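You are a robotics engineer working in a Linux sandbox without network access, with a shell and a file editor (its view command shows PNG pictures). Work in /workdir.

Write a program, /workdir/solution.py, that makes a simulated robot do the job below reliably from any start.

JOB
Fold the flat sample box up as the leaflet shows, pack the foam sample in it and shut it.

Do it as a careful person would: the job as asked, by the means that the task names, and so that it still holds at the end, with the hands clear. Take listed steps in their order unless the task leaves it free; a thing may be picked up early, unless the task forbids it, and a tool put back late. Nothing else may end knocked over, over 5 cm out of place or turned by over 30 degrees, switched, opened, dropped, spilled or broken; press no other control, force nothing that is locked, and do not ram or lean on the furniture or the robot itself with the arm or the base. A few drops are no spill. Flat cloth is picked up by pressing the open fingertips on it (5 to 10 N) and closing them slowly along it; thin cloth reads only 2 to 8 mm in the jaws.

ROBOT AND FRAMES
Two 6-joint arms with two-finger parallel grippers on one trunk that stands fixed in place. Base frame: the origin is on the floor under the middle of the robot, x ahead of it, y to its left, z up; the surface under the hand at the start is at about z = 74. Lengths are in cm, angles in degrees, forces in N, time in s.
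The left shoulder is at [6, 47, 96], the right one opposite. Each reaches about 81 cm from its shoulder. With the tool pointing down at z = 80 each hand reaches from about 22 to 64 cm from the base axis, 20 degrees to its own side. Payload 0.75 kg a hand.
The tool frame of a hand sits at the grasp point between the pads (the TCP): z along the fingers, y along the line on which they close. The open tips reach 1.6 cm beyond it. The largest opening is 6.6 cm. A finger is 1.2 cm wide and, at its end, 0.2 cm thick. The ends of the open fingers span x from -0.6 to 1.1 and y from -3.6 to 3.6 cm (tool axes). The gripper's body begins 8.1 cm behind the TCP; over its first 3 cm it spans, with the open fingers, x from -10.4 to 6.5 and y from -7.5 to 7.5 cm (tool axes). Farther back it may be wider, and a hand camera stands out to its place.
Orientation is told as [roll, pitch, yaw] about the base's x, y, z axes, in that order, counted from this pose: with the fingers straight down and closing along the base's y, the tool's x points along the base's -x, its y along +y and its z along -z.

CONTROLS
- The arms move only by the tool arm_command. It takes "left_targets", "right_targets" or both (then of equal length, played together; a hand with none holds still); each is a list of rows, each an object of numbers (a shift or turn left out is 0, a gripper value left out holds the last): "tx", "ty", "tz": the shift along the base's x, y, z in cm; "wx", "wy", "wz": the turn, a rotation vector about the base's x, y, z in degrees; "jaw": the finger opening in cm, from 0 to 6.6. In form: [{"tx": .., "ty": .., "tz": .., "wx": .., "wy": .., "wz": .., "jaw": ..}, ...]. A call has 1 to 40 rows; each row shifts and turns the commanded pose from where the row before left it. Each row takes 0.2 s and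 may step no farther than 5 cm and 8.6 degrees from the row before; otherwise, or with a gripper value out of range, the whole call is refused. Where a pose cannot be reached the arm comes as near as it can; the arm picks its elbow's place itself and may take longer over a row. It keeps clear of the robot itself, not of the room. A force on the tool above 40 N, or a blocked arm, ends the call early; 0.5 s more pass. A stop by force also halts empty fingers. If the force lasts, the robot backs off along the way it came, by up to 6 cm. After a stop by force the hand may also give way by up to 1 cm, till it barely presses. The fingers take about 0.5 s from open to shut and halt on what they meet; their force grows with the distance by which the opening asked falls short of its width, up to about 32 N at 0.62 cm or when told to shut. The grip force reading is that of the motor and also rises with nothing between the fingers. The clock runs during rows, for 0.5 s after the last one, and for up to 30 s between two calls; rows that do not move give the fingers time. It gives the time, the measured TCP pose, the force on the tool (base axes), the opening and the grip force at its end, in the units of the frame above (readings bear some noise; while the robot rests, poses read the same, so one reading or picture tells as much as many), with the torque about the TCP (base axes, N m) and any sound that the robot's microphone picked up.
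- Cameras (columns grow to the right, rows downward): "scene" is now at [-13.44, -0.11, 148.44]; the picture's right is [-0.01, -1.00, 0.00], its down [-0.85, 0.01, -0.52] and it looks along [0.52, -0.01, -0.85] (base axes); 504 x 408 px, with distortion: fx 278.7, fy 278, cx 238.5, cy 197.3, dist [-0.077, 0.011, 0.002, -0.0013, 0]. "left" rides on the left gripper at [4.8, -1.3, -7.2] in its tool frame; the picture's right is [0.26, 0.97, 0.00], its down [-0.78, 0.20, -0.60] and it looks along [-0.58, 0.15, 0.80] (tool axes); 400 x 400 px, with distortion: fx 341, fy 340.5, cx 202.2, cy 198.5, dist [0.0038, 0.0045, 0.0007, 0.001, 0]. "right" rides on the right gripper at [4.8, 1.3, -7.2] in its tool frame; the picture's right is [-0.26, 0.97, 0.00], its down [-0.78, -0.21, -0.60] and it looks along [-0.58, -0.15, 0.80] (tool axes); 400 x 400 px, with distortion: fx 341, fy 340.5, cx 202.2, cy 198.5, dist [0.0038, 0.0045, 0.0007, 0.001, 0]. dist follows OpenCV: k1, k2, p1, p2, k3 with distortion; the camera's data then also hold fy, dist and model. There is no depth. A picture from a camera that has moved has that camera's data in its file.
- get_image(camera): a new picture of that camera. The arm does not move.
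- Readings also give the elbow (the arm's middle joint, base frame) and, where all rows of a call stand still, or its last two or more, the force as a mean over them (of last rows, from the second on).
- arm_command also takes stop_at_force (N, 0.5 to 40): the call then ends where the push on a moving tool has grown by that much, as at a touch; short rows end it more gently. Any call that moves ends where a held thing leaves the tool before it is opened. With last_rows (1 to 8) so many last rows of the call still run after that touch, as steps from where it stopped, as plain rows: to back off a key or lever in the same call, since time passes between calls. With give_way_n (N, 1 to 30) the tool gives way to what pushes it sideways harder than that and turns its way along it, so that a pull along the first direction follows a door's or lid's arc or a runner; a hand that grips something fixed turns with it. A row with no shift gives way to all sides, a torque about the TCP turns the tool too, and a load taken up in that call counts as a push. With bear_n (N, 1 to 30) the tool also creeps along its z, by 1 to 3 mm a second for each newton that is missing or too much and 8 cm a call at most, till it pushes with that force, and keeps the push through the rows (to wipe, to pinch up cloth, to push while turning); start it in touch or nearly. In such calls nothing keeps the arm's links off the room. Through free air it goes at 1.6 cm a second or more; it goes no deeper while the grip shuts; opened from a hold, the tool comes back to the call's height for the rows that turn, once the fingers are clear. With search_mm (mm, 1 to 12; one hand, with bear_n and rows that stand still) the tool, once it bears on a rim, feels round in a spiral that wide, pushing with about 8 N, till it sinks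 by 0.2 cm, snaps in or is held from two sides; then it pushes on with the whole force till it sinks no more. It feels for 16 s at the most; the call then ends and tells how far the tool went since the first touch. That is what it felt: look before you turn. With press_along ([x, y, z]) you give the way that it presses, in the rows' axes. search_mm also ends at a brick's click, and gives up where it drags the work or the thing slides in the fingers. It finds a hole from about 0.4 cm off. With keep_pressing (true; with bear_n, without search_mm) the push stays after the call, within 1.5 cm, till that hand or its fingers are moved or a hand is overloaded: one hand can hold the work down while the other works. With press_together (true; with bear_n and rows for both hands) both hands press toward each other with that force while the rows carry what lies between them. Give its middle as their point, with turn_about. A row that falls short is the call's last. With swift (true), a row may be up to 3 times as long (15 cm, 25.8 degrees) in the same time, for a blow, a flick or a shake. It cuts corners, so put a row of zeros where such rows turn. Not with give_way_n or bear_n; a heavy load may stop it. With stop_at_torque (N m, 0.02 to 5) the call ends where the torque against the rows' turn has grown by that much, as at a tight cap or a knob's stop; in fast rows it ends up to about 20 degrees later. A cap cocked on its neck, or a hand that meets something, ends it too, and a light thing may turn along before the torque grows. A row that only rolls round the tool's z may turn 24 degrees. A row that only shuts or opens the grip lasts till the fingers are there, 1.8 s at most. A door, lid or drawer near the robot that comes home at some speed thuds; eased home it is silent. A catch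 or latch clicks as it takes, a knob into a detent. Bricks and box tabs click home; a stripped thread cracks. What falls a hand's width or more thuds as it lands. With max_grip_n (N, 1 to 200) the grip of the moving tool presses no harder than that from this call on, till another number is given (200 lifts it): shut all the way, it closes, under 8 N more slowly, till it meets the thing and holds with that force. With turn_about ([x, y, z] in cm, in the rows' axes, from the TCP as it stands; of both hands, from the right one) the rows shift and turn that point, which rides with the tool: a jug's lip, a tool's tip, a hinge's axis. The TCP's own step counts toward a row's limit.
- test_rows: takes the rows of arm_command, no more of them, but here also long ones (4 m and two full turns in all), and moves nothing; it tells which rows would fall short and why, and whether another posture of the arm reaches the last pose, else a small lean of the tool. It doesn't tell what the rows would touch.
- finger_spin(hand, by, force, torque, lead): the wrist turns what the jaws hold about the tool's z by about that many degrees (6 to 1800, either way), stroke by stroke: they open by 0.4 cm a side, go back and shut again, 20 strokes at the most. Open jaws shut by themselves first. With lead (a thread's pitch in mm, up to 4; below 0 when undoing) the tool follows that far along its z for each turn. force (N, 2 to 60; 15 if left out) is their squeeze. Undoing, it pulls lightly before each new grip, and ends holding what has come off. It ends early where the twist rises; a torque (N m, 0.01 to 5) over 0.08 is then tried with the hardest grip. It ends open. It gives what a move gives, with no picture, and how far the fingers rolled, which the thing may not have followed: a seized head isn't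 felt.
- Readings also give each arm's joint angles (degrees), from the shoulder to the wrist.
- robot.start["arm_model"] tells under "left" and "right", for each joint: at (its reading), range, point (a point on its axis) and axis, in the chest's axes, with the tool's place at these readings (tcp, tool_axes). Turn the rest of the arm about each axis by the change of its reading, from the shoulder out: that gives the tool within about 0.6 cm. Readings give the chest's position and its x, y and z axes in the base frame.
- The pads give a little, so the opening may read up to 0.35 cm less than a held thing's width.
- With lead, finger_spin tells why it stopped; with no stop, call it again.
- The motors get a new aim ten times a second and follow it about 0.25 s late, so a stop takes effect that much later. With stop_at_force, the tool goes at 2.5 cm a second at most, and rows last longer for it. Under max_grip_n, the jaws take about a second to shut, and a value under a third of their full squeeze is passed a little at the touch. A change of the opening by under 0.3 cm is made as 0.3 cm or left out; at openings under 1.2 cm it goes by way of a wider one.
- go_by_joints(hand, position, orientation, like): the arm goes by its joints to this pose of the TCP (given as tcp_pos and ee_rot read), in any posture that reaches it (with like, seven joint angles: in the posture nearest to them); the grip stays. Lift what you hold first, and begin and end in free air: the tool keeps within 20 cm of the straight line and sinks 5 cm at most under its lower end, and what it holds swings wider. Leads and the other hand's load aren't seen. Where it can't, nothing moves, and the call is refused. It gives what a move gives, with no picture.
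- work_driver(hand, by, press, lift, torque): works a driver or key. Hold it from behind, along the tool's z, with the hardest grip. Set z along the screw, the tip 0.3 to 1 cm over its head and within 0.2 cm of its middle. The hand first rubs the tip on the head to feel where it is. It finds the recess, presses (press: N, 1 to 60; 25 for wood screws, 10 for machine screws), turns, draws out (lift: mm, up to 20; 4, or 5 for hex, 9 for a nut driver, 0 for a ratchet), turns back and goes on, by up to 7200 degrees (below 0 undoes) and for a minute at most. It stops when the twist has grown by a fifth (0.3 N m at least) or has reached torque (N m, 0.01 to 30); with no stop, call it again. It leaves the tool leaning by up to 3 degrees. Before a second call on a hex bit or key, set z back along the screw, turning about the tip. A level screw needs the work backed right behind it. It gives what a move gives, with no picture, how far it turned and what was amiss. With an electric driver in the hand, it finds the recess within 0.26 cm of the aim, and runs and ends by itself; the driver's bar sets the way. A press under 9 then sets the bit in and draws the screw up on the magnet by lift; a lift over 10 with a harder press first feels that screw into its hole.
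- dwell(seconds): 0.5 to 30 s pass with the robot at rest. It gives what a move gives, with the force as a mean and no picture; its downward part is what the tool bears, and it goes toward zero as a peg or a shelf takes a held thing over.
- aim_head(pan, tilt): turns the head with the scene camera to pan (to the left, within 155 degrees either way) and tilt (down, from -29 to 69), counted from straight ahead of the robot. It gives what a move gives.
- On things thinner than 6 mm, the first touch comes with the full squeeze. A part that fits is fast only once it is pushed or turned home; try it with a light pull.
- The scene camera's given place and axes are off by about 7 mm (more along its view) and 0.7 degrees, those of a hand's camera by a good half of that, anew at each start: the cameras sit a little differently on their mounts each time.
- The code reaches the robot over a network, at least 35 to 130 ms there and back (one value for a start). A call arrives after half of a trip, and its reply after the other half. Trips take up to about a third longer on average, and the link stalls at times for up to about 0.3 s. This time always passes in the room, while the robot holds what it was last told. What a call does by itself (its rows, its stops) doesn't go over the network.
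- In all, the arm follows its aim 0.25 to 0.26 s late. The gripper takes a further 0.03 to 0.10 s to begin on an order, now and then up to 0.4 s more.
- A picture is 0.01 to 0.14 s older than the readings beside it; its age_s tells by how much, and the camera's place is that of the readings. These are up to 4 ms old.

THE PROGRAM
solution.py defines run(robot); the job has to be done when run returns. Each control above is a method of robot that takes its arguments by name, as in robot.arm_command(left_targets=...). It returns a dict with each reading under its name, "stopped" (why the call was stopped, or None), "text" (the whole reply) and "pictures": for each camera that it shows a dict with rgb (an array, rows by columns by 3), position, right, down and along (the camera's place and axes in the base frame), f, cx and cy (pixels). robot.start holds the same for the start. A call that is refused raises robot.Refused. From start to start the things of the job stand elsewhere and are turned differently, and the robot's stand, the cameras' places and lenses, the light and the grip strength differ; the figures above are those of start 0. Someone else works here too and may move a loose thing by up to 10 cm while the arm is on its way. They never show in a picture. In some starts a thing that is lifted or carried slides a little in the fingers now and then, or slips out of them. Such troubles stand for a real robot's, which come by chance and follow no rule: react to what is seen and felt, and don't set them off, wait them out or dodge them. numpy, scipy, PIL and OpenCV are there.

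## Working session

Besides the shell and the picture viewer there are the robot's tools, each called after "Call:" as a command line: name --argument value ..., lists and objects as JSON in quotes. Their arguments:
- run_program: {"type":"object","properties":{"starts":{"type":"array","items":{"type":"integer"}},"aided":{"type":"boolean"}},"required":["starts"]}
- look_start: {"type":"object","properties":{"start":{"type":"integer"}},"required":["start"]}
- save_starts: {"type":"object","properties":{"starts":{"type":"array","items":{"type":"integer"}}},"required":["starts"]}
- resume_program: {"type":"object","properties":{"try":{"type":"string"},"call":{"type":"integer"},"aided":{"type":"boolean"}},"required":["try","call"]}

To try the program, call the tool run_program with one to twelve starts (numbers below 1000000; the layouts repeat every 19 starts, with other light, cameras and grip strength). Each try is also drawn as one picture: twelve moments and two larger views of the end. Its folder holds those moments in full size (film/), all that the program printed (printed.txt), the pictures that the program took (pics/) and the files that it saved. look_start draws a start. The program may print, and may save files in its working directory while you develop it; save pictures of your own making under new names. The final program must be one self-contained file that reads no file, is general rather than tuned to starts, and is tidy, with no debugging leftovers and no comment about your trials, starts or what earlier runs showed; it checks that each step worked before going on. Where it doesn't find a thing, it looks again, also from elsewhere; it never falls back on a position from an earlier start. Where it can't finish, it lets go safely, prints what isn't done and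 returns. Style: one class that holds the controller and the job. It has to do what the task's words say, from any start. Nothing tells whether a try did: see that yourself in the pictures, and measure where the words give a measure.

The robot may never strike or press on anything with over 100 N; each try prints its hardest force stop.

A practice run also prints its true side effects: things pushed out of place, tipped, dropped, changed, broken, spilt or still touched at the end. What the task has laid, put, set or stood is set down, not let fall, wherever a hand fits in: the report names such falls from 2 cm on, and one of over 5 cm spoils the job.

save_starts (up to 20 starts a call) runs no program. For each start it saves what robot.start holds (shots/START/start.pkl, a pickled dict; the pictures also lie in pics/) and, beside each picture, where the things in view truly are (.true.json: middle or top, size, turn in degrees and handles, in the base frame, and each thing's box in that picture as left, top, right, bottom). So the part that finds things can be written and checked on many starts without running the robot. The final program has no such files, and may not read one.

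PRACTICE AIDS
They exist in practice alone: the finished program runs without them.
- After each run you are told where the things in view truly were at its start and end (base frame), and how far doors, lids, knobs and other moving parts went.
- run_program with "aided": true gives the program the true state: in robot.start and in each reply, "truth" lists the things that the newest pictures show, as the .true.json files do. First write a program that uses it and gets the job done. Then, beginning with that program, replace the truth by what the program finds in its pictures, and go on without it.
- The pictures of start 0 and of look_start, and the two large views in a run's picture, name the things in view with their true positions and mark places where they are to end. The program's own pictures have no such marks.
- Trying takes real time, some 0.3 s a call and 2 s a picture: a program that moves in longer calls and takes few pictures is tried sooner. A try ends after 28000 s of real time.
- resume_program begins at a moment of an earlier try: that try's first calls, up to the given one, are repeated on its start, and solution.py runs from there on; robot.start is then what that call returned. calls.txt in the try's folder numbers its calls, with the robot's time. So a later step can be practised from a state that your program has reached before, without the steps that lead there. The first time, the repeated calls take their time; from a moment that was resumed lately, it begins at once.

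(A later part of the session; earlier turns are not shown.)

```bash
cd /workdir && cat src/c_eye.py src/d_hand.py
```

```text
    # ------------------------------------------------------------------ the card's shape

    def cut_edges(self):
        """Samples along the outlines of all panels, with their outward directions."""
        points, normals, owners = [], [], []
        self.sides = np.zeros((len(NAMES), 7, 3))
        for k, name in enumerate(NAMES):
            outline = np.array(PANELS[name][3], float)
            for i, (a, b) in enumerate(zip(outline, np.roll(outline, -1, 0))):
                length, out = np.linalg.norm(b - a), unit([b[1] - a[1], a[0] - b[0]])
                self.sides[k, i] = *out, -out @ a
                for f in np.linspace(0.3, length - 0.3, int(length / 0.55)) / length:
                    p = a + f * (b - a)
                    if not (p[1] < -19.8 and 3.2 < abs(p[0]) < 7.4):    # the tabs
                        points.append((*p, CARD / 2))
                        normals.append((*out, 0))
                        owners.append(k)
        self.samples, self.normals, self.owners = np.array(points), np.array(normals), np.array(owners)

    @staticmethod
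    def panel_poses(box, fold):
        """For each panel, the pose that takes it from the flat card to where it is."""
        poses = {}
        for name, (parent, at, way, _) in PANELS.items():
            if parent is None:
                poses[name] = box
                continue
            crease = np.array([*at, CARD / 2])
            T = pose(turn=fold[name] * np.array([way[1], -way[0], 0]))
            T[:3, 3] = crease - T[:3, :3] @ crease
            poses[name] = poses[parent] @ T
        return poses

    def edge_points(self, box, fold):
        """The samples in the room, their outward directions and their panels' normals."""
        T = np.array(list(self.panel_poses(box, fold).values()))[self.owners]
        return (np.einsum('nij,nj->ni', T[:, :3, :3], self.samples) + T[:, :3, 3],
                np.einsum('nij,nj->ni', T[:, :3, :3], self.normals), T[:, :3, 2])

    def hits(self, box, fold, eye, points):
        """For the rays from the eye through these points: at how many times that distance each panel is met."""
        back = inverse(np.array(list(self.panel_poses(box, fold).values())))
        origin = back[:, :3, :3] @ eye + back[:, :3, 3]
        ray = (points - eye) @ np.swapaxes(back[:, :3, :3], 1, 2)
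        far = (CARD / 2 - origin[:, None, 2]) / np.where(ray[..., 2] == 0, 1e-9, ray[..., 2])
        met = origin[:, None] + far[..., None] * ray
        met[..., 2] = 1
        within = (met @ np.swapaxes(self.sides, 1, 2)).max(-1) <= 0
        return np.where(within & (far > 0), far, np.inf).T

    # ------------------------------------------------------------------ cameras

    def snap(self, camera):
        view = dict(self.robot.get_image(camera=camera)['pictures'][camera], name=camera)
        if camera in HANDS:
            view['q'], view['jaw'] = self.q[camera].copy(), self.reading[f'{camera}_opening']
        return view

    @staticmethod
    def hand_camera(h, mount):
        """A hand camera's pose in its tool's frame."""
        s = SIGN[h]
        T = pose((4.81, -1.29 * s, -7.17))
        T[:3, :3] = Rotation.from_matrix(np.transpose([(0.2558 * s, 0.9667, 0), (-0.776, 0.2053 * s, -0.5964),
                                                       (-0.5765, 0.1528 * s, 0.8027)])).as_matrix()
        return T @ pose(mount[3:], mount[:3])

    def camera(self, view, mount=None, offset=None):
        """The true pose of the camera that took this view."""
        name = view['name']
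        mount = self.mount[name] if mount is None else mount
        if name in HANDS:
            q = view['q'] + (self.offset[name] if offset is None else offset)
            return self.fk(name, q) @ self.hand_camera(name, mount)
        axes = np.transpose([view['right'], view['down'], view['along']])
        return pose(view['position'], turn_of(axes)) @ pose(mount[3:], mount[:3])

    @staticmethod
    def project(view, eye, points):
        """Pixels of these points; those far outside the lens's field come out as nan."""
        p = (np.asarray(points, float) - eye[:3, 3]) @ eye[:3, :3]
        depth = np.where(p[..., 2] > 0.6 * np.hypot(p[..., 0], p[..., 1]), p[..., 2], np.nan)
        x, y = p[..., 0] / depth, p[..., 1] / depth
        k1, k2, p1, p2, k3 = view['dist']
        r = x * x + y * y
        return np.stack([view['f'] * (x * k + 2 * p1 * x * y + p2 * (r + 2 * x * x)) + view['cx'],
                         view['fy'] * (y * k + p1 * (r + 2 * y * y) + 2 * p2 * x * y) + view['cy']], -1)

    @staticmethod
    def sample(image, pixels):
        """The image's values at these pixels (a grid of them); nan outside it."""
        pixels = np.nan_to_num(pixels, nan=-9).astype(np.float32)
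        return cv2.remap(image, pixels[..., 0], pixels[..., 1], cv2.INTER_LINEAR, borderValue=(np.nan,) * 3)

    @staticmethod
    def redness(view):
        """Red less green: well over zero on the card, well under it on the table, near it on all else."""
        if 'redness' not in view:
            rgb = view['rgb'].astype(np.float32)
            view['redness'] = cv2.GaussianBlur(rgb[..., 0] - rgb[..., 1], (0, 0), 0.6)
        return view['redness']

    def plan_view(self, view, image, height=0.0):
        """The image laid on a level plane: rows are x from 0, columns y from -70, two to the cm."""
        x, y = np.meshgrid(np.arange(0, 95, 0.5), np.arange(-70, 85, 0.5), indexing='ij')
        return self.sample(image, self.project(view, self.camera(view), np.stack([x, y, 0 * x + TABLE + height], -1)))

    # ------------------------------------------------------------------ the flat card as a target

    def find_flat(self, view):
        """The pose of the flat card in a scene view, or None."""
        red = np.nan_to_num(self.plan_view(view, self.redness(view)))
        seen = np.pad((red > 10).astype(np.float32) - (red < -8), 80)
        best = (0,)
        for yaw in range(0, 360, 4):
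            shape = np.zeros((161, 161), np.uint8)
            for *_, outline in PANELS.values():
                corners = 80 + 2 * np.array(outline) @ spin(2, yaw)[:2, :2].T
                cv2.fillPoly(shape, [np.round(corners[:, ::-1] * 16).astype(np.int32)], 1, shift=4)
            template = 2 * shape.astype(np.float32) - cv2.dilate(shape, np.ones((13, 13)))
            _, score, _, (column, row) = cv2.minMaxLoc(cv2.matchTemplate(seen, template, cv2.TM_CCORR))
            best = max(best, (score / shape.sum(), row / 2, column / 2 - 70, yaw))
        return pose((best[1], best[2], TABLE), (0, 0, best[3])) if best[0] > 0.55 else None

    def outline_edges(self, view, eye, points, outward, reach):
        """Where the card meets the table within reach (pixels) of these points, along the outline's normals."""
        at = self.project(view, eye, points)
        along = unit(self.project(view, eye, points + 0.01 * np.cross([0, 0, 1], outward)) - at)
        normal = along[:, ::-1] * [-1, 1]
        steps = np.arange(-reach - 3, reach + 3.01, 0.5)
        red = self.sample(self.redness(view), at[:, None] + steps[:, None] * normal[:, None])
        drop = np.where((red[:, :-12] > 8) & (red[:, 12:] < -8), red[:, 4:-8] - red[:, 8:-4], -1)
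        first = np.nan_to_num(drop, nan=-1).argmax(1)
        ramp = np.take_along_axis(red, first[:, None] + np.arange(13), 1)
        with np.errstate(all='ignore'):
            share = np.clip((ramp - ramp[:, -1:]) / (ramp[:, :1] - ramp[:, -1:]), 0, 1)
        edge = steps[first] + (share.sum(1) - 0.5) / 2
        found = (drop[np.arange(len(first)), first] > 5) & np.isfinite(edge)
        return points[found], (at + edge[:, None] * normal)[found], normal[found]

    def flat_outline(self):
        """The samples on the outline of the flat card as a whole, on its upper face."""
        flat = dict.fromkeys(NAMES, 0.0)
        beyond = self.hits(np.eye(4), flat, np.array([0, 0, 99.0]), self.samples + 0.4 * self.normals)
        free = np.isinf(beyond).all(1)
        return self.samples[free] + [0, 0, CARD / 2], self.normals[free]

    def sight_flat(self, view, reaches):
        """The camera's pose in the flat card's frame and a matrix that weighs errors in it, or None."""
        guess = inverse(self.box) @ self.camera(view)
        outline = self.flat_outline()
        x, prior = np.zeros(6), np.diag(1 / np.array([3.5, 3.5, 3.5, 1, 1, 1]) ** 2)
        for reach in reaches:
            points, pixels, normals = self.outline_edges(view, guess @ pose(x[3:], x[:3]), *outline, reach)
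            if len(points) < 20:
                return None

            def errors(x):
                return ((self.project(view, guess @ pose(x[3:], x[:3]), points) - pixels) * normals).sum(1)

            for i in range(3):
                e = errors(x)
                J = np.transpose([(errors(x + 0.001 * d) - e) / 0.001 for d in np.eye(6)])
                weight = 0.25 / (e ** 2 + max(reach / 4 / (1 + i), 0.4) ** 2)
                known = J.T @ (J * weight[:, None])
                x -= np.linalg.solve(known + prior, J.T @ (weight * e) + prior @ x)
        if np.mean(np.abs(e) < 1) < 0.8:
            return None
        spread = inverse(known + 1e-4 * np.eye(6)) + np.diag([0.12] * 3 + [0.06] * 3) ** 2
        return guess @ pose(x[3:], x[:3]), np.linalg.cholesky(inverse(spread)).T

    # ------------------------------------------------------------------ calibration

    @staticmethod
    def finger_outline():
        """Points on the outline of the open fingers as their camera sees them, in tool axes."""
        points = [(x, 3.3, 1.6) for x in np.linspace(-0.04, 0.63, 5)]
        points += [(-0.184 - 0.35 * d, 3.3 + 0.091 * d, 1.6 - d) for d in np.linspace(0.3, 3, 7)]
        points += [(0.776 + 0.222 * d, 3.497 + 0.373 * d, 1.6 - d) for d in np.linspace(0.3, 1.7, 5)]
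        return np.r_[points, np.multiply(points, [1, -1, 1])]

    def finger_distances(self, h):
        """For each pixel, its distance from the outline of what stayed dark in all of this hand's views."""
        light = cv2.GaussianBlur(self.backdrop[h], (0, 0), 0.8)
        dark = cv2.morphologyEx((light < 0.45 * np.median(light[:200])).astype(np.uint8), cv2.MORPH_OPEN, np.ones((3, 3)))
        _, labels, stats, _ = cv2.connectedComponentsWithStats(dark)
        dark = (stats[:, 4] > 4000)[labels] & (labels > 0)
        return np.where(dark, 0.5 - distance_transform_edt(dark), distance_transform_edt(~dark) - 0.5)

    def add_sighting(self, view, place):
        """Uses a view of the flat card, lying at its place of this number, for the calibration."""
        name = view['name']
        if name in HANDS and view['jaw'] > OPEN - 0.05:
            self.backdrop[name] = np.maximum(self.backdrop.get(name, 0), view['rgb'].max(2))
        sighting = self.sight_flat(view, (40, 25, 15, 8, 4, 3, 3) if name in HANDS else (8, 4, 3, 2))
        if sighting is not None:
            self.sightings.append((view, place, *sighting))
        return sighting is not None

    def calibrate(self):
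        """Fits the cameras' mounts, the joints' offsets and the card's places to all sightings."""
        places = sorted({s[1] for s in self.sightings})
        views = {s[0]['name']: s[0] for s in self.sightings}
        fingers = {h: self.finger_distances(h) for h in self.backdrop if h in views}
        outline = self.finger_outline()
        joints, hand, head = [1.2, 1.2, 1.2, 3, 3, 3], [0.25] * 3 + [0.33] * 3, [0.6] * 3 + [0.6, 0.6, 1]

        def unpack(x):
            cards = {p: pose((*c[:2], TABLE), (0, 0, c[2])) for p, c in zip(places, x[30:].reshape(-1, 3))}
            return dict(zip(HANDS + ('scene',), x[12:30].reshape(3, 6))), dict(zip(HANDS, x[:12].reshape(2, 6))), cards

        def errors(x):
            mounts, offsets, cards = unpack(x)
            out = [x[:30] / np.r_[joints, joints, hand, hand, head]]
            for view, place, seen, weight in self.sightings:
                D = inverse(cards[place] @ seen) @ self.camera(view, mounts[view['name']], offsets.get(view['name']))
                e = weight @ np.r_[np.degrees(cv2.Rodrigues(D[:3, :3])[0][:, 0]), D[:3, 3]]
                out.append(e / (1 + e @ e / 25) ** 0.25)
            for h, distances in fingers.items():
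                pixels = self.project(views[h], self.hand_camera(h, mounts[h]), outline)
                e = map_coordinates(distances, np.nan_to_num(pixels).T[::-1], order=1, mode='nearest')
                out.append(0.3 * e / (1 + e * e) ** 0.25)
            return np.concatenate(out)

        cards = {place: self.camera(view) @ inverse(seen) for view, place, seen, _ in self.sightings[::-1]}
        x = np.concatenate([*self.offset.values(), *self.mount.values(),
                            *[(*cards[p][:2, 3], turn_of(cards[p])[2]) for p in places]])
        fit = least_squares(errors, x, max_nfev=12, ftol=1e-3)
        self.mount, offsets, cards = unpack(fit.x)
        for h in HANDS:
            self.goal[h] = self.goal[h] + offsets[h] - self.offset[h]
        self.offset, self.box = offsets, cards[places[-1]]
        return fit

    def lookouts(self, h):
        """Joint angles from which this hand has a good view of the flat card's outline."""
        rng, found = np.random.default_rng(0), []
        outline = carry(self.box, self.flat_outline()[0])
        outline = outline[outline[:, 0] > PLATFORM[0] + 3]
        view = dict(f=1, fy=1, cx=0, cy=0, dist=np.zeros(5))
        for _ in range(1500):
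            at = carry(self.box, rng.uniform((-14, -28, 8), (14, 22, 20)))
            lean = rng.uniform(-25, 25, 2) - (15 * SIGN[h], 0)
            q = self.ik(h, pose(at, (*lean, 0)) @ pose(turn=(0, 0, rng.uniform(-180, 180))) @ pose(turn=(0, 180, 0)))
            if self.leeway(h, q) < 10:
                continue
            u, v = self.project(view, self.fk(h, q) @ self.hand_camera(h, self.mount[h]), outline).T
            seen = outline[(np.maximum(np.abs(u), np.abs(v)) < 0.55) & ((v < -0.3) | (np.abs(u) < 0.2)), :2]
            if len(seen) > 50 and np.linalg.eigvalsh(np.cov(seen.T))[0] > 8 and self.room(h, q, transit=True) > 4:
                found.append(q)
        return np.array(found)

    def survey(self, h, place, count):
        """Looks at the flat card with this hand from poses that differ as much as may be."""
        choices = self.lookouts(h)
        if not len(choices):
            return
        weights = np.array([1.5, 1.5, 1, 1, 1, 0.35])
        taken = [s[0]['q'] for s in self.sightings if s[0]['name'] == h]
        picks = []
        for _ in range(count):
            if taken + picks:
                apart = np.linalg.norm((choices[:, None] - np.array(taken + picks)) * weights, axis=-1).min(1)
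            else:
                apart = self.fk(h, choices)[:, 2, 3]
            picks.append(choices[apart.argmax()])
        while picks:
            q = picks.pop(int(np.argmin(np.linalg.norm(np.array(picks) - self.goal[h], axis=1))))
            self.travel(h, q, OPEN)
            if self.add_sighting(self.snap(h), place):
                self.calibrate()

    # ------------------------------------------------------------------ handling

    @staticmethod
    def stance(at, point, across, jaw=OPEN, finger=0):
        """(pose, jaw) with the tool pointing this way and its jaws closing along across.

        With finger 0 the spot midway between the fingertips is at the given place; with 1 or -1
        the inner edge of the fingertip on that side of across.
        """
        y = unit(across)
        z = unit(point - y * (y @ point))
        T = np.eye(4)
        T[:3, :3] = np.transpose([np.cross(y, z), y, z])
        T[:3, 3] = np.asarray(at, float) - T[:3, :3] @ (TIP + [0, finger * jaw / 2, 0])
        return T, jaw

    def placed(self, way, flip):
        """A way in the box's frame as one in the room, if need be with the two fingers swapped."""
        swap = pose((2 * TIP[0], 0, 0), (0, 0, 180)) if flip else np.eye(4)
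        return [(self.box @ T @ swap, jaw) for T, jaw in way]

    def merit(self, h, way, other=None):
        q = self.ik(h, [T for T, _ in way])
        return min(self.leeway(h, q) / 4, self.room(h, q, other=other))

    def best_flip(self, h, way):
        return max((0, 1), key=lambda flip: self.merit(h, self.placed(way, flip)))

    def go(self, h, way, flip, step=1.5, **options):
        self.move({h: self.placed(way, flip)}, step, **options)

    def reach(self, h, stance, flip):
        (T, jaw), = self.placed([stance], flip)
        self.travel(h, self.ik(h, T), jaw)

    def hold(self, h, at, point, across, push=0.9):
        """Bears on the card with both fingertips."""
        sole = CARD + 0.48 * np.hypot(*unit(point)[:2])
        way = [self.stance((*at, sole + z), point, across) for z in (7, 1, 0)]
        flip = self.best_flip(h, way)
        self.reach(h, way[0], flip)
        self.go(h, way[1:2], flip, 2.5)
        self.settle(h)
        self.pressing[h] = 0
        self.go(h, way[2:], flip, 0.6)
        self.pressing[h] = push
        self.play({h: [(self.goal[h], OPEN)]})

    def lift_off(self, h, by=7):
        self.pressing.pop(h, None)
        self.move({h: [(pose((0, 0, by)) @ self.fk(h, self.goal[h]), self.jaw[h])]}, 2.5)
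```

```bash
cd /workdir && cat dev/harness.py mk.sh o.sh dev/x1.py dev/x2.py dev/x3.py dev/mont.py
```

```text
import pickle, time, traceback
np.set_printoptions(precision=2,suppress=True,linewidth=200)
class Tap:
    def __init__(s,r,own): s.r=r; s.own=own; s.start=r.start; s.Refused=r.Refused
    def __getattr__(s,n):
        def f(**k):
            o=getattr(s.r,n)(**k); s.own.got(o,n); return o
        return f
class Dev(BoxPacker):
    def __init__(s,robot):
        s.n=0; s.T={}; s.log=[]; s.out=open('out.txt','w'); s.clock=0; s.txt=open('texts.txt','w'); s.fresh=set()
        s.got(robot.start,'start'); s.n=0
        super().__init__(Tap(robot,s))
        if RESUME:
            s.__dict__.update(pickle.load(open(RESUME,'rb'))); s.pressing=dict(s.pressing or {})
    def got(s,o,n):
        print(s.n+1,n,o.get('text','').split('truth')[0][:1500],file=s.txt,flush=True)
        s.n+=1; s.clock=o.get('clock',s.clock)
        for t in o.get('truth',[]): s.T[t['name'].replace('flat sample box ','')]=t
        s.fresh={t['name'].replace('flat sample box ','') for t in o.get('truth',[])}
    def p(s,*a): print(*a,file=s.out,flush=True)
    def snap(s,c):
        v=super().snap(c)
        s.log.append(dict(view=dict(v),n=s.n,eye=s.camera(v),truth=(s.true_box(),s.true_fold()) if s.T else None,box=s.box,fold=dict(s.fold),fresh=s.fresh,tag=getattr(s,'tag','')))
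        return v
    def mark(s,name):
        d={k:v for k,v in s.__dict__.items() if k not in('robot','out','log','txt')}
        pickle.dump(d,open(f'ck_{name}.pkl','wb')); s.p(f'== {name} call {s.n} t={s.clock:.0f} cpu={time.process_time():.0f}')
    TN={'front':'front wall','top':'wall top','inner':'inner wall','back':'back wall','lid':'lid','flap':'lid flap'}
    for e,f in (('far','right'),('near','left')):
        TN.update({f'{e} side':f'{f} side',f'{e} front ear':f'{f} front ear',f'{e} back ear':f'{f} back ear',f'{e} wing':f'{f} lid wing'})
    def true_fold(s): return {n:float(s.T[s.TN[n]]['now']) if n in s.TN and s.TN[n] in s.T else 0.0 for n in NAMES}
    def true_box(s):
        ref={'front wall':(0,-9.05),'back wall':(0,8.85),'left side':(-9.62,-.115),'right side':(9.62,-.115)}
        k=[n for n in ref if n in s.T and n in s.fresh]
        if len(k)<2: return None
        A=np.array([ref[n] for n in k])@[1,1j]; P=np.array([s.T[n]['pivot'][:2] for n in k])@[1,1j]
        z=((P-P.mean())*np.conj(A-A.mean())).sum(); z/=abs(z); c=P.mean()-z*A.mean()
        return getattr(s,'G',np.eye(4))@pose((c.real,c.imag,TABLE),(0,0,np.degrees(np.angle(z))))
    def cheat(s):
        b=s.true_box()
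        if b is not None: s.box=b
        s.fold=s.true_fold()
    def brief(s,tag,*hands):
        b=s.true_box(); t=s.T.get('flat sample box',{})
        bb=b if b is not None else s.box
        s.p(f'{tag} #{s.n}',*[f"{h[0]}:{carry(inverse(bb)@s.tool(h),TIP)} miss{s.miss(h)} j{s.reading[h+'_opening']}/{s.reading[h+'_finger_force']}" for h in hands],
            'box',None if b is None else np.r_[b[:2,3],turn_of(b)[2]].round(1),*(['z',t.get('centre',[0,0,0])[2],'tilt',t.get('tilt')] if t.get('tilt') else []),
            ' '.join(f"{''.join(w[0] for w in k.split()) if ' ' in k else k}={v:.0f}" for k,v in s.true_fold().items() if abs(v)>.7))
def run(robot):
    d=Dev(robot)
    try: main(d)
    except Exception: d.p(traceback.format_exc()); print('EXC')
    finally:
        for l in d.log: l['view'].pop('redness',None)
        pickle.dump(d.log,open('log.pkl','wb')); d.p('end',d.n,d.clock)
#!/bin/bash
# mk.sh experiment [checkpoint]
cd /workdir
if [ -n "$2" ]; then R="'/workdir/runs/$2.pkl'"; else R=None; fi
(cat src/[a-y]_*.py; echo "RESUME=$R"; cat dev/harness.py dev/$1.py) > solution.py
python3 -m py_compile solution.py
#!/bin/bash
r=$(ls -d /workdir/runs/* | tail -1); echo $r; cat $r/out.txt | sed 's/ j6.[56][0-9]*\/[0-9.]*//g; s/  */ /g; s/\[ /[/g; s/ \]/]/g'; date +%H:%M
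def main(d):
    d.play({h:[(p,OPEN) for p in d.sweep([d.goal[h],d.home(h)])] for h in HANDS})
    d.note(d.robot.aim_head(pan=0,tilt=56),{})
    v=d.snap('scene'); d.box=d.find_flat(v); d.p(d.box[:2,3],turn_of(d.box)); d.p(d.add_sighting(v,0))
    L=d.T.get('leaflet for the sample box')
    if L: d.leaflet=pose((*L['centre'][:2],TABLE),(0,0,L['yaw']+90))@pose((-9.65,0,0))
    F=d.T['foam sample']; d.foam=pose((*F['centre'][:2],TABLE),(0,0,F['yaw']))
    d.calibrate(); d.brief('scene')
    for h in HANDS:
        d.survey(h,0,7); d.p(h,len(d.sightings),d.offset[h],d.mount[h],d.box[:2,3],turn_of(d.box)[2],'miss',d.miss(h))
        d.travel(h,d.home(h))
    d.snap('scene'); d.brief('cal',*HANDS); d.p(d.offset,d.mount,d.box[:2,3],turn_of(d.box)[2])
    d.mark('cal')
    for h in HANDS:
        s=SIGN[h]
        for x,y,lean,yaw in ((0,0,25,90),(8,8*s,10,0),(-6,4*s,30,-90)):
            T=d.box@pose((x,y,0),(-s*lean,0,0))@pose(turn=(0,0,yaw))@pose(turn=(0,180,0))@pose(-TIP)
            up=lambda z:pose((0,0,z))@T
            d.p('leeway',d.leeway(h,d.ik(h,up(3))),d.room(h,d.ik(h,up(0))))
            d.travel(h,d.ik(h,up(3))); d.brief('over',h); d.settle(h); d.brief('settled',h)
            for z in (1,-.3,-1.0,1):
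                d.pressing={h} if z<0 else set(); d.move({h:[(up(z),OPEN)]},step=1); d.brief(f'  z={z}',h)
            d.move({h:[(up(3),OPEN)]})
        d.travel(h,d.home(h))
def side(d,h,s,y,chisel,pre,lean=20,over=150,release=False):
    name='far side' if s>0 else 'near side'
    across=np.array([s*cos(chisel),0,-sin(chisel)]); point=np.array([-s*sin(chisel)*cos(lean),-SIGN[h]*sin(lean),-cos(chisel)*cos(lean)])
    sole=0.48*sin(lean)+0.2*max(0,sin(chisel))
    S=lambda u,z:d.stance((s*(9.62+u),y,z+sole),point,across,OPEN,1)
    up=np.array([0,-SIGN[h]*sin(lean),-cos(lean)])
    V=lambda r,a:d.stance((s*(9.62+r*cos(a)),y,r*sin(a)+sole),up,(s,0,0),OPEN,1)
    arc=lambda r,a:S(r*cos(a),r*sin(a))
    L=5.16
    flip=d.best_flip(h,[S(L+.8,0),arc(4,90),V(4,over)]); d.p('flip',flip,np.array([d.merit(h,d.placed([w],flip)) for w in [S(L+.8,0),arc(4,90),V(4,over)]]))
    d.reach(h,S(L+.8,5),flip)
    for k in range(2):
        d.go(h,[S(L+.8,3),S(L+.8,.8)],flip); d.settle(h); d.cheat()
        d.pressing[h]=.4; d.go(h,[S(L+.8,0),S(L-pre,0)],flip,.5); d.brief('in',h)
        d.pressing[h]=0
        for a in (10,20,30,45):
            d.go(h,[arc(L-pre,a)],flip,.5); d.brief(f'  {a}',h)
        d.pressing.pop(h); d.cheat()
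        if d.fold[name]>30: break
    if release: d.lift_off(OTHER[h],3); d.brief('holder off')
    d.go(h,[arc(4,a) for a in (55,70,90)],flip,1); d.brief('90',h)
    d.go(h,[V(4,a) for a in (110,130,over-2)],flip,1); d.brief('over',h); d.snap('scene')
    d.dwell(5); d.brief('held',h)
    d.go(h,[V(4,110),V(4.5,70),V(8,75)],flip,2); d.brief('free',h)
def main(d):
    d.G=d.box@inverse(d.true_box())
    d.hold('right',(-2,-3),np.array([0,sin(25),-cos(25)]),(1,0,0),1.2); d.brief('hold','right')
    side(d,'left',1,3,18,.9)
    d.move({'left':[(pose((0,8,5))@d.fk('left',d.goal['left']),OPEN)]})
    B=pose((40.5,0,TABLE),(0,0,18)); T=B@inverse(d.box)@d.fk('right',d.goal['right'])
    d.move({'right':[(T,OPEN)]},.8); d.brief('dragged','right')
    d.lift_off('right'); d.cheat(); d.brief('off'); d.travel('right',d.home('right'))
    d.hold('left',(2,1),np.array([0,-sin(25),-cos(25)]),(1,0,0),1.2); d.brief('hold','left')
    side(d,'right',-1,-5,18,.9,release=True)
    d.snap('left'); d.snap('right'); d.snap('scene'); d.brief('end'); d.mark('sides')
def side(d,h,s,y,chisel,pre,lean=20,press=.4,step=1.5,rise=.85):
    across=np.array([s*cos(chisel),0,-sin(chisel)]); point=np.array([-s*sin(chisel)*cos(lean),-SIGN[h]*sin(lean),-cos(chisel)*cos(lean)])
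    sole=0.48*sin(lean)+0.2*max(0,sin(chisel))
    S=lambda u,z:d.stance((s*(9.62+u),y,z+sole),point,across,OPEN,1)
    L=5.16; flip=0
    def tip():
        T=inverse(d.true_box())@d.tool(h); j=d.reading[h+'_opening']
        P=carry(T,[(x,j/2,1.6) for x in (-.18,.78)]); return P[P[:,2].argmin()][::2]
    d.go(h,[S(L+1.5,2.5),S(L+.8,.8)],flip); d.settle(h); d.cheat()
    d.pressing[h]=press; d.go(h,[S(L+.8,0)],flip,.5); t0=tip(); F0=np.array(d.reading[h+'_force']); d.go(h,[S(L-pre,0)],flip,.5); t1=tip(); F=np.array(d.reading[h+'_force'])
    d.pressing[h]=0
    d.go(h,[S(L-pre,rise)],flip,step); out=[]
    for k in range(4):
        out.append(f"{tip()}{d.true_fold()['far side']:.1f}")
        if d.true_fold()['far side']<2: break
        d.dwell([.5,1,2,.5][k])
    d.p('c',chisel,'pre',pre,'lean',lean,'|',t0,t1,(F-F0).round(0),'|',*out)
    if d.true_fold()['far side']>2: d.go(h,[S(L-pre,0)],flip,.5)
    d.pressing.pop(h); d.go(h,[S(L+1.5,1.5)],flip); d.p('      left at',d.true_fold()['far side'],turn_of(d.true_box())[2].round(1))
def main(d):
    d.G=d.box@inverse(d.true_box())
    h='left'
    d.hold('right',(-2,0),np.array([0,sin(20),-cos(20)]),(1,0,0),1.6); d.brief('hold','right')
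    d.reach(h,d.stance((16,1,5),np.array([0,-.3,-.9]),(1,0,0),OPEN,1),0)
    for ch,pre,lean in ((18,.6,20),(18,.9,20),(18,1.4,20),(30,.6,20),(30,1.0,20),(30,1.4,20),(18,.9,0),(18,1.4,0),(30,.9,0),(40,1,0),(10,1.4,0),(18,2,20)):
        side(d,h,1,1,ch,pre,lean)
import sys,glob
from PIL import Image, ImageDraw
def mont(fs,out='/tmp/a.png',cols=5,sz=400):
    ims=[Image.open(f).convert('RGB') for f in fs]
    ims=[i.resize((sz,int(sz*i.height/i.width)),Image.LANCZOS) for i in ims]
    h=max(i.height for i in ims); rows=(len(ims)+cols-1)//cols
    W=Image.new('RGB',(sz*min(cols,len(ims)),h*rows))
    for k,(f,i) in enumerate(zip(fs,ims)):
        ImageDraw.Draw(i).text((3,3),f.split('/')[-1][:-4],fill=(255,255,0)); W.paste(i,((k%cols)*sz,(k//cols)*h))
    W.save(out)
if __name__=='__main__':
    mont(sys.argv[3:],cols=int(sys.argv[1]),sz=int(sys.argv[2]))
```

View /workdir/start0/pics/000_scene.png

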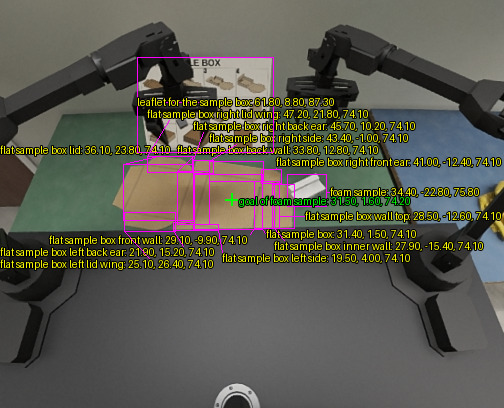

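```bash
cd /workdir && ls runs/014_start4 runs/014_start4/* runs/010_start4 | head -80; cat shots/4/pics/000_scene.true.json | head -c 5000; cat runs/011_start4/out.txt | head -50
```

```text
runs/014_start4/calls.txt
runs/014_start4/film.png
runs/014_start4/log.pkl
runs/014_start4/out.txt
runs/014_start4/printed.txt
runs/014_start4/solution.py
runs/014_start4/texts.txt

runs/010_start4:
calls.txt
ck_cal.pkl
film
film.png
log.pkl
out.txt
pics
printed.txt
solution.py

runs/014_start4:
calls.txt
film
film.png
log.pkl
out.txt
pics
printed.txt
solution.py
texts.txt

runs/014_start4/film:
00_95s.png
01_102s.png
02_117s.png
03_123s.png
04_138s.png
05_154s.png
06_171s.png
07_192s.png
08_214s.png
09_226s.png
10_253s.png
11_271s.png

runs/014_start4/pics:
051_scene.json
051_scene.png
{"time_s": 0.0, "things": [{"name": "flat sample box", "centre": [36.2, 4.1, 74.1], "size": [19.2, 17.9, 0.2], "yaw": 10.0, "tilt": 0, "foot_top_z": [74.0, 74.2], "box": [139, 154, 214, 222]}, {"name": "foam sample", "centre": [36.8, -24.4, 75.7], "size": [11.0, 5.6, 3.4], "yaw": 47.0, "tilt": 0, "foot_top_z": [74.0, 77.4], "box": [243, 145, 281, 175]}, {"name": "flat sample box inside", "top": [36.2, 4.3, 74.2], "size": [16.6, 14.6], "yaw": 10.0}, {"name": "flat sample box inner wall", "centre": [39.2, -12.8, 74.1], "handles": [[39.5, -14.5, 74.1]], "moves": "turns", "axis": [-0.98, -0.18, 0.0], "pivot": [38.8, -10.3, 74.1], "now": -0.0, "shut_open": [90.0, 0.0], "box": [207, 143, 245, 191]}, {"name": "flat sample box left front ear", "centre": [26.2, -9.5, 74.1], "handles": [[27.7, -11.5, 74.1]], "moves": "turns", "axis": [-0.98, -0.18, 0.0], "pivot": [25.7, -6.6, 74.1], "now": -0.0, "shut_open": [90.0, 0.0], "box": [214, 192, 237, 212]}, {"name": "flat sample box wall top", "centre": [38.7, -10.0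, 74.1], "moves": "turns", "axis": [-0.98, -0.18, 0.0], "pivot": [38.7, -9.8, 74.1], "now": -0.0, "shut_open": [90.0, 0.0], "box": [205, 148, 230, 192]}, {"name": "flat sample box front wall", "centre": [38.2, -7.3, 74.1], "moves": "turns", "axis": [-0.98, -0.18, 0.0], "pivot": [37.8, -4.7, 74.1], "now": -0.0, "shut_open": [90.0, 0.0], "box": [191, 148, 230, 198]}, {"name": "flat sample box back wall", "centre": [34.1, 15.5, 74.1], "moves": "turns", "axis": [0.98, 0.18, 0.0], "pivot": [34.6, 13.0, 74.1], "now": -0.0, "shut_open": [90.0, 0.0], "box": [123, 173, 157, 230]}, {"name": "flat sample box left back ear", "centre": [22.2, 13.3, 74.1], "handles": [[22.8, 15.6, 74.1]], "moves": "turns", "axis": [0.98, 0.18, 0.0], "pivot": [22.6, 10.5, 74.1], "now": 0.0, "shut_open": [90.0, 0.0], "box": [140, 222, 162, 235]}, {"name": "flat sample box lid", "centre": [32.1, 26.5, 74.1], "moves": "turns", "axis": [0.98, 0.18, 0.0], "pivot": [33.7, 18.1, 74.1], "now": 0.0, "shut_open": [90.0, 0.0], "box": [70, 179, 140, 251]}, {"name": "flat sample box right back ear", "centre": [46.1, 17.6, 74.1], "handles": [[45.3, 19.6, 74.1]], "moves": "turns", "axis": [0.98, 0.18, 0.0], "pivot": [46.7, 14.9, 74.1], "now": 0.0, "shut_open": [90.0, 0.0], "box": [120, 162, 139, 179]}, {"name": "flat sample box left side", "centre": [24.2, 2.0, 74.1], "moves": "turns", "axis": [-0.18, 0.98, 0.0], "pivot": [26.7, 2.4, 74.1], "now": 0.0, "shut_open": [90.0, 0.0], "box": [159, 198, 220, 231]}, {"name": "flat sample box left lid wing", "centre": [20.9, 24.9, 74.1], "handles": [[19.1, 25.8, 74.1]], "moves": "turns", "axis": [-0.18, 0.98, 0.0], "pivot": [23.0, 24.9, 74.1], "now": 0.0, "shut_open": [90.0, 0.0], "box": [96, 229, 138, 247]}, {"name": "flat sample box right side", "centre": [48.2, 6.3, 74.1],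 "moves": "turns", "axis": [0.18, -0.98, 0.0], "pivot": [45.6, 5.8, 74.1], "now": 0.0, "shut_open": [90.0, 0.0], "box": [135, 143, 190, 173]}, {"name": "flat sample box right front ear", "centre": [50.2, -5.2, 74.1], "handles": [[50.2, -7.5, 74.1]], "moves": "turns", "axis": [-0.98, -0.18, 0.0], "pivot": [49.8, -2.3, 74.1], "now": -0.0, "shut_open": [90.0, 0.0], "box": [185, 139, 206, 153]}, {"name": "flat sample box right lid wing", "centre": [43.2, 28.9, 74.1], "handles": [[44.6, 30.4, 74.1]], "moves": "turns", "axis": [0.18, -0.98, 0.0], "pivot": [41.2, 28.2, 74.1], "now": 0.0, "shut_open": [90.0, 0.0], "box": [71, 176, 122, 200]}]}hold #40 r:[-1.9  -4.85  0.41] miss[-0.04 -0.2  -0.05] j6.61/0.0 box [35.6  4.1  9.4] 
flip 1 [np.float64(5.247914349815735), np.float64(6.974982978038125), np.float64(5.291573390561631)]
down #45 l:[12.19  3.11  0.74] miss[ 0.13 -0.08 -0.05] j6.61/0.0 box [35.6  4.1  9.4] 
in #46 l:[11.56  3.05  0.93] miss[-0.48 -0.21 -0.24] j6.61/0.1 box [35.6  4.1  9.7] fs=2
  10 #47 l:[11.14  3.02  1.62] miss[-0.13 -0.12 -0.12] j6.61/0.2 box [35.6  4.1  9.7] 
  20 #48 l:[10.68  2.96  2.36] miss[ 0.09 -0.01 -0.07] j6.61/0.1 box [35.6  4.1  9.7] 
  30 #49 l:[10.31  2.94  3.18] miss[ 0.12  0.02 -0.16] j6.61/0.1 box [35.6  4.1  9.7] 
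  45 #50 l:[9.6  2.89 4.17] miss[ 0.08  0.06 -0.19] j6.61/0.0 box [35.6  4.1  9.7] 
90 #51 l:[6.13 2.97 4.93] miss[ 0.21  0.07 -0.24] j6.61/0.0 box [35.6  4.1  9.7] 
over #52 l:[3.08 3.12 2.64] miss[-0.17 -0.15  0.05] j6.61/0.0 box [35.6  4.1  9.7] 
held #54 l:[2.96 3.19 2.46] miss[-0.04 -0.2   0.23] j6.61/0.1 box [35.6  4.1  9.7] 
free #55 l:[9.15 2.9  8.71] miss[-0.31  0.05 -0.02] j6.61/0.0 box [35.6  4.1  9.7] 
hold #60 r:[ 2.23 -4.8   0.47] miss[-0.19 -0.26 -0.11] j6.61/0.1 box [35.5  4.   9.6] 
flip 1 [np.float64(-1.7195828923839822), np.float64(2.2859406925887082), np.float64(2.4138135073615663)]
down #66 l:[-12.01   3.02   5.47] miss[-0.26 -0.07 -5.27] j6.57/0.1 box [35.5  4.   9.6] 
in #67 l:[-11.15   2.32   6.11] miss[ 0.05  0.7  -5.91] j6.61/0.1 box [35.5  4.   9.6] 
  10 #68 l:[-10.93   0.45   7.53] miss[-0.41  2.52 -6.52] j6.61/0.1 box [35.5  4.   9.6] 
  20 #69 l:[-11.08  -0.49   8.22] miss[-0.21  3.5  -6.43] j6.61/0.0 box [35.5  4.   9.6] 
  30 #70 l:[-10.57  -2.18   9.79] miss[-0.65  5.14 -7.25] j6.61/0.2 box [35.5  4.   9.6] 
  45 #71 l:[-10.12  -3.48  10.85] miss[-0.58  6.47 -7.36] j6.61/0.1 box [35.5  4.   9.6] 
90 #72 l:[-7.99 -3.52  9.59] miss[ 0.56  6.71 -5.39] j6.61/0.1 box [35.5  4.   9.6] 
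over #73 l:[-6.81  3.43  5.54] miss[ 3.97  0.23 -3.34] j6.61/0.2 box [35.5  4.   9.6] 
held #75 l:[-6.83  3.56  5.42] miss[ 4.01  0.11 -3.21] j6.61/0.1 box [35.5  4.   9.6] 
free #76 l:[-8.96 -3.49  8.32] miss[-0.95  6.43 -0.12] j6.61/0.1 box [35.5  4.   9.6] 
end #80 box [35.5  4.   9.6] 
== sides call 80 t=163 cpu=1
end 80 163.4
```

```bash
cd /workdir && ls pics runs/002_start0/pics runs/003_start9/pics 2>/dev/null | head -80; cat runs/012_start4/out.txt; cat runs/013_start4/out.txt | head -40
```

```text
pics:

runs/002_start0/pics:
000_left.json
000_left.png
000_right.json
000_right.png
000_scene.json
000_scene.png
003_left.json
003_left.png
005_left.json
005_left.png
008_left.json
008_left.png
010_left.json
010_left.png
012_left.json
012_left.png
015_scene.json
015_scene.png

runs/003_start9/pics:
000_left.json
000_left.png
000_right.json
000_right.png
000_scene.json
000_scene.png
002_scene.json
002_scene.png
004_left.json
004_left.png
006_left.json
006_left.png
009_left.json
009_left.png
011_left.json
011_left.png
013_left.json
013_left.png
016_left.json
016_left.png
018_left.json
018_left.png
020_left.json
020_left.png
024_right.json
024_right.png
026_right.json
026_right.png
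029_right.json
029_right.png
031_right.json
031_right.png
033_right.json
033_right.png
036_right.json
036_right.png
040_right.json
040_right.png
042_right.json
042_right.png
0 25 1 0 left hand would fall short: row 19, 20, 21, 22, 23, 24, 25, 26, 27, 28, 29, 30, 31, 32 (row 19: the arm would meet the robot's body; short by 0.6 cm and 0.0 degrees; no clear posture reaches the last 
    [ 4.48  3.49  2.51  1.54  0.58 -0.34 -1.16 -1.62 -2.09 -2.09]
0 25 0 0 left hand would fall short: row 19, 20, 21, 22, 23, 24, 25, 26, 27, 28, 29, 30, 31, 32 (row 19: the arm would meet the robot's body; short by 0.5 cm and 0.0 degrees; no clear posture reaches the last 
    [ 4.45  3.46  2.47  1.48  0.51 -0.44 -1.33 -1.87 -2.09 -2.09]
0 0 1 0 left hand would fall short: row 19, 20, 21, 22, 23, 24, 25, 26, 27, 28, 29, 30, 31, 32 (row 19: the arm would meet the robot's body; short by 0.6 cm and 0.0 degrees; no clear posture reaches the last 
    [ 4.68  3.72  2.78  1.86  0.99  0.2  -0.42 -1.3  -2.09 -2.09]
-15 25 1 0 left hand would fall short: row 23, 24, 25, 26, 27, 28, 29, 30, 31, 32 (row 23: the arm would meet the robot's body; short by 0.3 cm and 0.0 degrees; no clear posture reaches the last pose from here)
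    [ 3.47  3.47  3.47  3.47  3.25  2.27  1.27  0.27 -0.73 -1.73]
-15 0 1 0 left hand would fall short: row 25, 26, 27, 28, 29, 30, 31, 32 (row 25: the arm would meet the robot's body; short by 0.7 cm and 0.0 degrees; no clear posture reaches the last pose from here)
    [ 6.22  6.22  5.43  4.43  3.43  2.43  1.43  0.43 -0.57 -1.57]
0 25 1 4 left hand would fall short: row 22, 23, 24, 25, 26, 27, 28, 29, 30, 31, 32 (row 22: the arm would meet the robot's body; short by 0.5 cm and 0.0 degrees; no clear posture reaches the last pose from he
    [ 5.74  4.74  3.75  2.75  1.77  0.79 -0.17 -1.04 -1.4  -1.44]
0 0 1 4 left hand would fall short: row 23, 24, 25, 26, 27, 28, 29, 30, 31, 32 (row 23: the arm would meet the robot's body; short by 0.8 cm and 0.0 degrees; no clear posture reaches the last pose from here)
    [ 5.81  4.83  3.85  2.88  1.92  0.99  0.13 -0.57 -1.22 -1.44]
hold #47 r:[-2.05 -4.88  0.44] miss[ 0.04 -0.17 -0.07] j6.57/0.0 box [35.7  4.2  9.3] 
--- chisel 0 pre 0.5 lean 25 press 0.5 step 0.5
in #53 l:[11.46  3.04  0.41] miss[-0.46 -0.11 -0.21] j6.57/0.0 box [35.8  4.3  9.3] 
  9 #54 l:[10.94  2.96  0.97] miss[-0.02  0.04 -0.04] j6.61/0.2 box [35.8  4.3  9.3] 
  out #55 box [35.8  4.3  9.3] 
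--- chisel 0 pre 0.9 lean 25 press 0.5 step 0.5
in #59 l:[11.14  3.16  0.43] miss[-0.54 -0.24 -0.22] j6.57/0.0 box [35.8  4.3  9.1] 
  9 #60 l:[10.43  3.1   0.81] miss[ 0.1  -0.1   0.06] j6.61/0.1 box [35.8  4.3  9.1] 
  out #61 box [35.8  4.3  9.1] 
--- chisel 0 pre 0.9 lean 25 press 0.5 step 0.15
in #64 l:[11.3   3.17  0.44] miss[-0.69 -0.29 -0.24] j6.57/0.0 box [35.8  4.3  9.1] 
  9 #65 l:[10.57  3.09  0.68] miss[-0.02 -0.1   0.19] j6.61/0.1 box [35.8  4.3  9.1] 
  out #66 box [35.8  4.3  9.1] 
--- chisel 15 pre 0.9 lean 25 press 0.5 step 0.5
in #69 l:[11.66  3.18  1.1 ] miss[-0.87 -0.45  0.01] j6.61/0.4 box [35.8  4.4  9.4] 
  9 #70 l:[11.65  3.19  1.72] miss[-0.81 -0.54  0.05] j6.61/0.1 box [35.7  4.4  9.7] fs=7
  out #72 box [35.6  4.4 10.2] 
--- chisel -15 pre 0.9 lean 25 press 0.5 step 0.5
in #77 l:[12.86  3.01  1.3 ] miss[-2.13 -0.4  -1.95] j6.31/0.1 box [35.6  4.4 10.2] 
  9 #78 l:[12.85  3.36  1.3 ] miss[-1.74 -0.96 -1.28] j6.35/0.1 box [35.3  4.5 11.1] 
  out #79 box [35.3  4.4 11.3] 
--- chisel 0 pre 0.5 lean 0 press 0.5 step 0.5
in #84 l:[11.47  3.16  0.24] miss[-0.45 -0.25 -0.24] j6.57/0.0 box [35.4  4.4 10.9] 
  9 #85 l:[10.82  3.11  0.54] miss[ 0.12 -0.08  0.19] j6.61/0.1 box [35.4  4.4 10.9] 
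  out #86 box [35.4  4.4 10.9] 
--- chisel 0 pre 0.9 lean 0 press 0.5 step 0.5
in #91 l:[11.33  3.38  0.21] miss[-0.67 -0.51 -0.21] j6.54/0.0 box [35.4  4.4 10.9] 
  9 #92 l:[10.53  3.13  0.57] miss[ 0.02 -0.13  0.09] j6.61/0.0 box [35.4  4.4 10.9] 
  out #93 box [35.4  4.4 10.9] 
--- chisel 0 pre 1.3 lean 25 press 0.5 step 0.5
in #98 l:[10.77  3.13  0.46] miss[-0.56 -0.24 -0.25] j6.57/0.2 box [35.4  4.4 10.8] 
  9 #99 l:[10.21  3.    0.8 ] miss[-0.07 -0.02  0.01] j6.61/0.1 box [35.4  4.4 10.8] 
  out #100 box [35.4  4.4 10.8] 
--- chisel 15 pre 1.3 lean 25 press 0.5 step 0.5
in #103 l:[11.66  3.05  1.11] miss[-1.09 -0.59  0.  ] j6.61/0.1 box [35.3  4.5 11.8] 
  9 #104 l:[11.56  3.07  1.84] miss[-1.   -0.66 -0.13] j6.61/0.2 box [35.2  4.6 12. ] fs=8
  out #106 box [35.2  4.6 12.1] fs=1
end 106 176.7
hold #42 r:[-1.85 -3.02  0.46] miss[-0.18 -0.09 -0.1 ] j6.57/0.0 box [35.6  4.2  9.4] 
flip 0 [3.38 5.39 3.15]
in #45 l:[11.72  3.07  1.27] miss[-0.86 -0.34 -0.02] j6.61/0.4 box [35.6  4.3  9.6] 
  10 #46 l:[11.6   3.14  1.73] miss[-0.73 -0.48  0.25] j6.61/0.1 box [35.6  4.4  9.9] fs=1
  20 #47 l:[10.52  2.86  2.31] miss[ 0.1  -0.05  0.39] j6.61/0.0 box [35.6  4.4  9.9] 
  30 #48 l:[10.26  2.84  2.95] miss[ 0.04 -0.04  0.43] j6.61/0.0 box [35.6  4.4  9.9] 
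  45 #49 l:[9.66 2.74 3.94] miss[-0.05  0.06  0.32] j6.61/0.2 box [35.6  4.4  9.9] 
in #54 l:[11.7   3.08  1.26] miss[-0.81 -0.36 -0.01] j6.61/0.1 box [35.5  4.5 10.4] 
  10 #55 l:[11.65  3.11  2.03] miss[-0.77 -0.43 -0.04] j6.61/0.2 box [35.5  4.5 10.4] fs=9
  20 #56 l:[10.77  2.58  2.65] miss[-0.14  0.15  0.05] j6.61/0.0 box [35.4  4.5 10.7] 
  30 #57 l:[10.29  2.75  3.23] miss[0.05 0.01 0.15] j6.61/0.0 box [35.4  4.5 10.7] 
  45 #58 l:[9.88 2.78 4.13] miss[-0.2  -0.06  0.13] j6.61/0.2 box [35.4  4.5 10.7] 
90 #59 l:[6.62 2.8  5.18] miss[-0.18  0.15  0.07] j6.61/0.0 box [35.4  4.6 10.7] 
over #60 l:[2.87 3.09 2.44] miss[ 0.04 -0.09 -0.1 ] j6.61/0.1 box [35.5  4.6 10.5] 
held #62 l:[2.77 3.23 2.22] miss[ 0.16 -0.22  0.13] j6.61/0.0 box [35.5  4.6 10.5] 
free #63 l:[8.31 3.16 7.81] miss[ 0.07 -0.14  0.14] j6.61/0.1 box [35.5  4.6 10.5] 
dragged #65 r:[-1.43 -3.97  0.5 ] miss[ 0.7  -0.74 -0.14] j6.57/0.1 box [39.4  1.1 13.7] 
off #66 box [39.7  0.7 13.7] 
hold #72 l:[2.21 0.74 0.4 ] miss[-0.27  0.2  -0.03] j6.57/0.0 box [39.7  0.7 13.7] 
flip 0 [-1.07  1.92  3.15]
Traceback (most recent call last):
  File "solution.py", line 742, in run
    try: main(d)
         ~~~~^^^
  File "solution.py", line 780, in main
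    side(d,'right',-1,-5,18,.9,release=True)
    ~~~~^^^^^^^^^^^^^^^^^^^^^^^^^^^^^^^^^^^^
  File "solution.py", line 760, in side
    d.pressing[h]=.4; d.go(h,[S(L+.8,0),S(L-pre,0)],flip,.5); d.brief('in',h)
                      ~~~~^^^^^^^^^^^^^^^^^^^^^^^^^^^^^^^^^^
  File "solution.py", line 666, in go
    self.move({h: self.placed(way, flip)}, step, **options)
    ~~~~~~~~~^^^^^^^^^^^^^^^^^^^^^^^^^^^^^^^^^^^^^^^^^^^^^^
  File "solution.py", line 274, in move
    self.play({h: self.line(h, way, step) for h, way in ways.items()}, **options)
    ~~~~~~~~~^^^^^^^^^^^^^^^^^^^^^^^^^^^^^^^^^^^^^^^^^^^^^^^^^^^^^^^^^^^^^^^^^^^^
  File "solution.py", line 243, in play
    raise Stuck(f"a move was stopped: {self.reading['stopped']}")
<run_path>.Stuck: a move was stopped: stopped in row 6 (right hand): the force on the tool passed its limit at 40 N (the readings are from after the stop); the commanded pose is now the measured one
```

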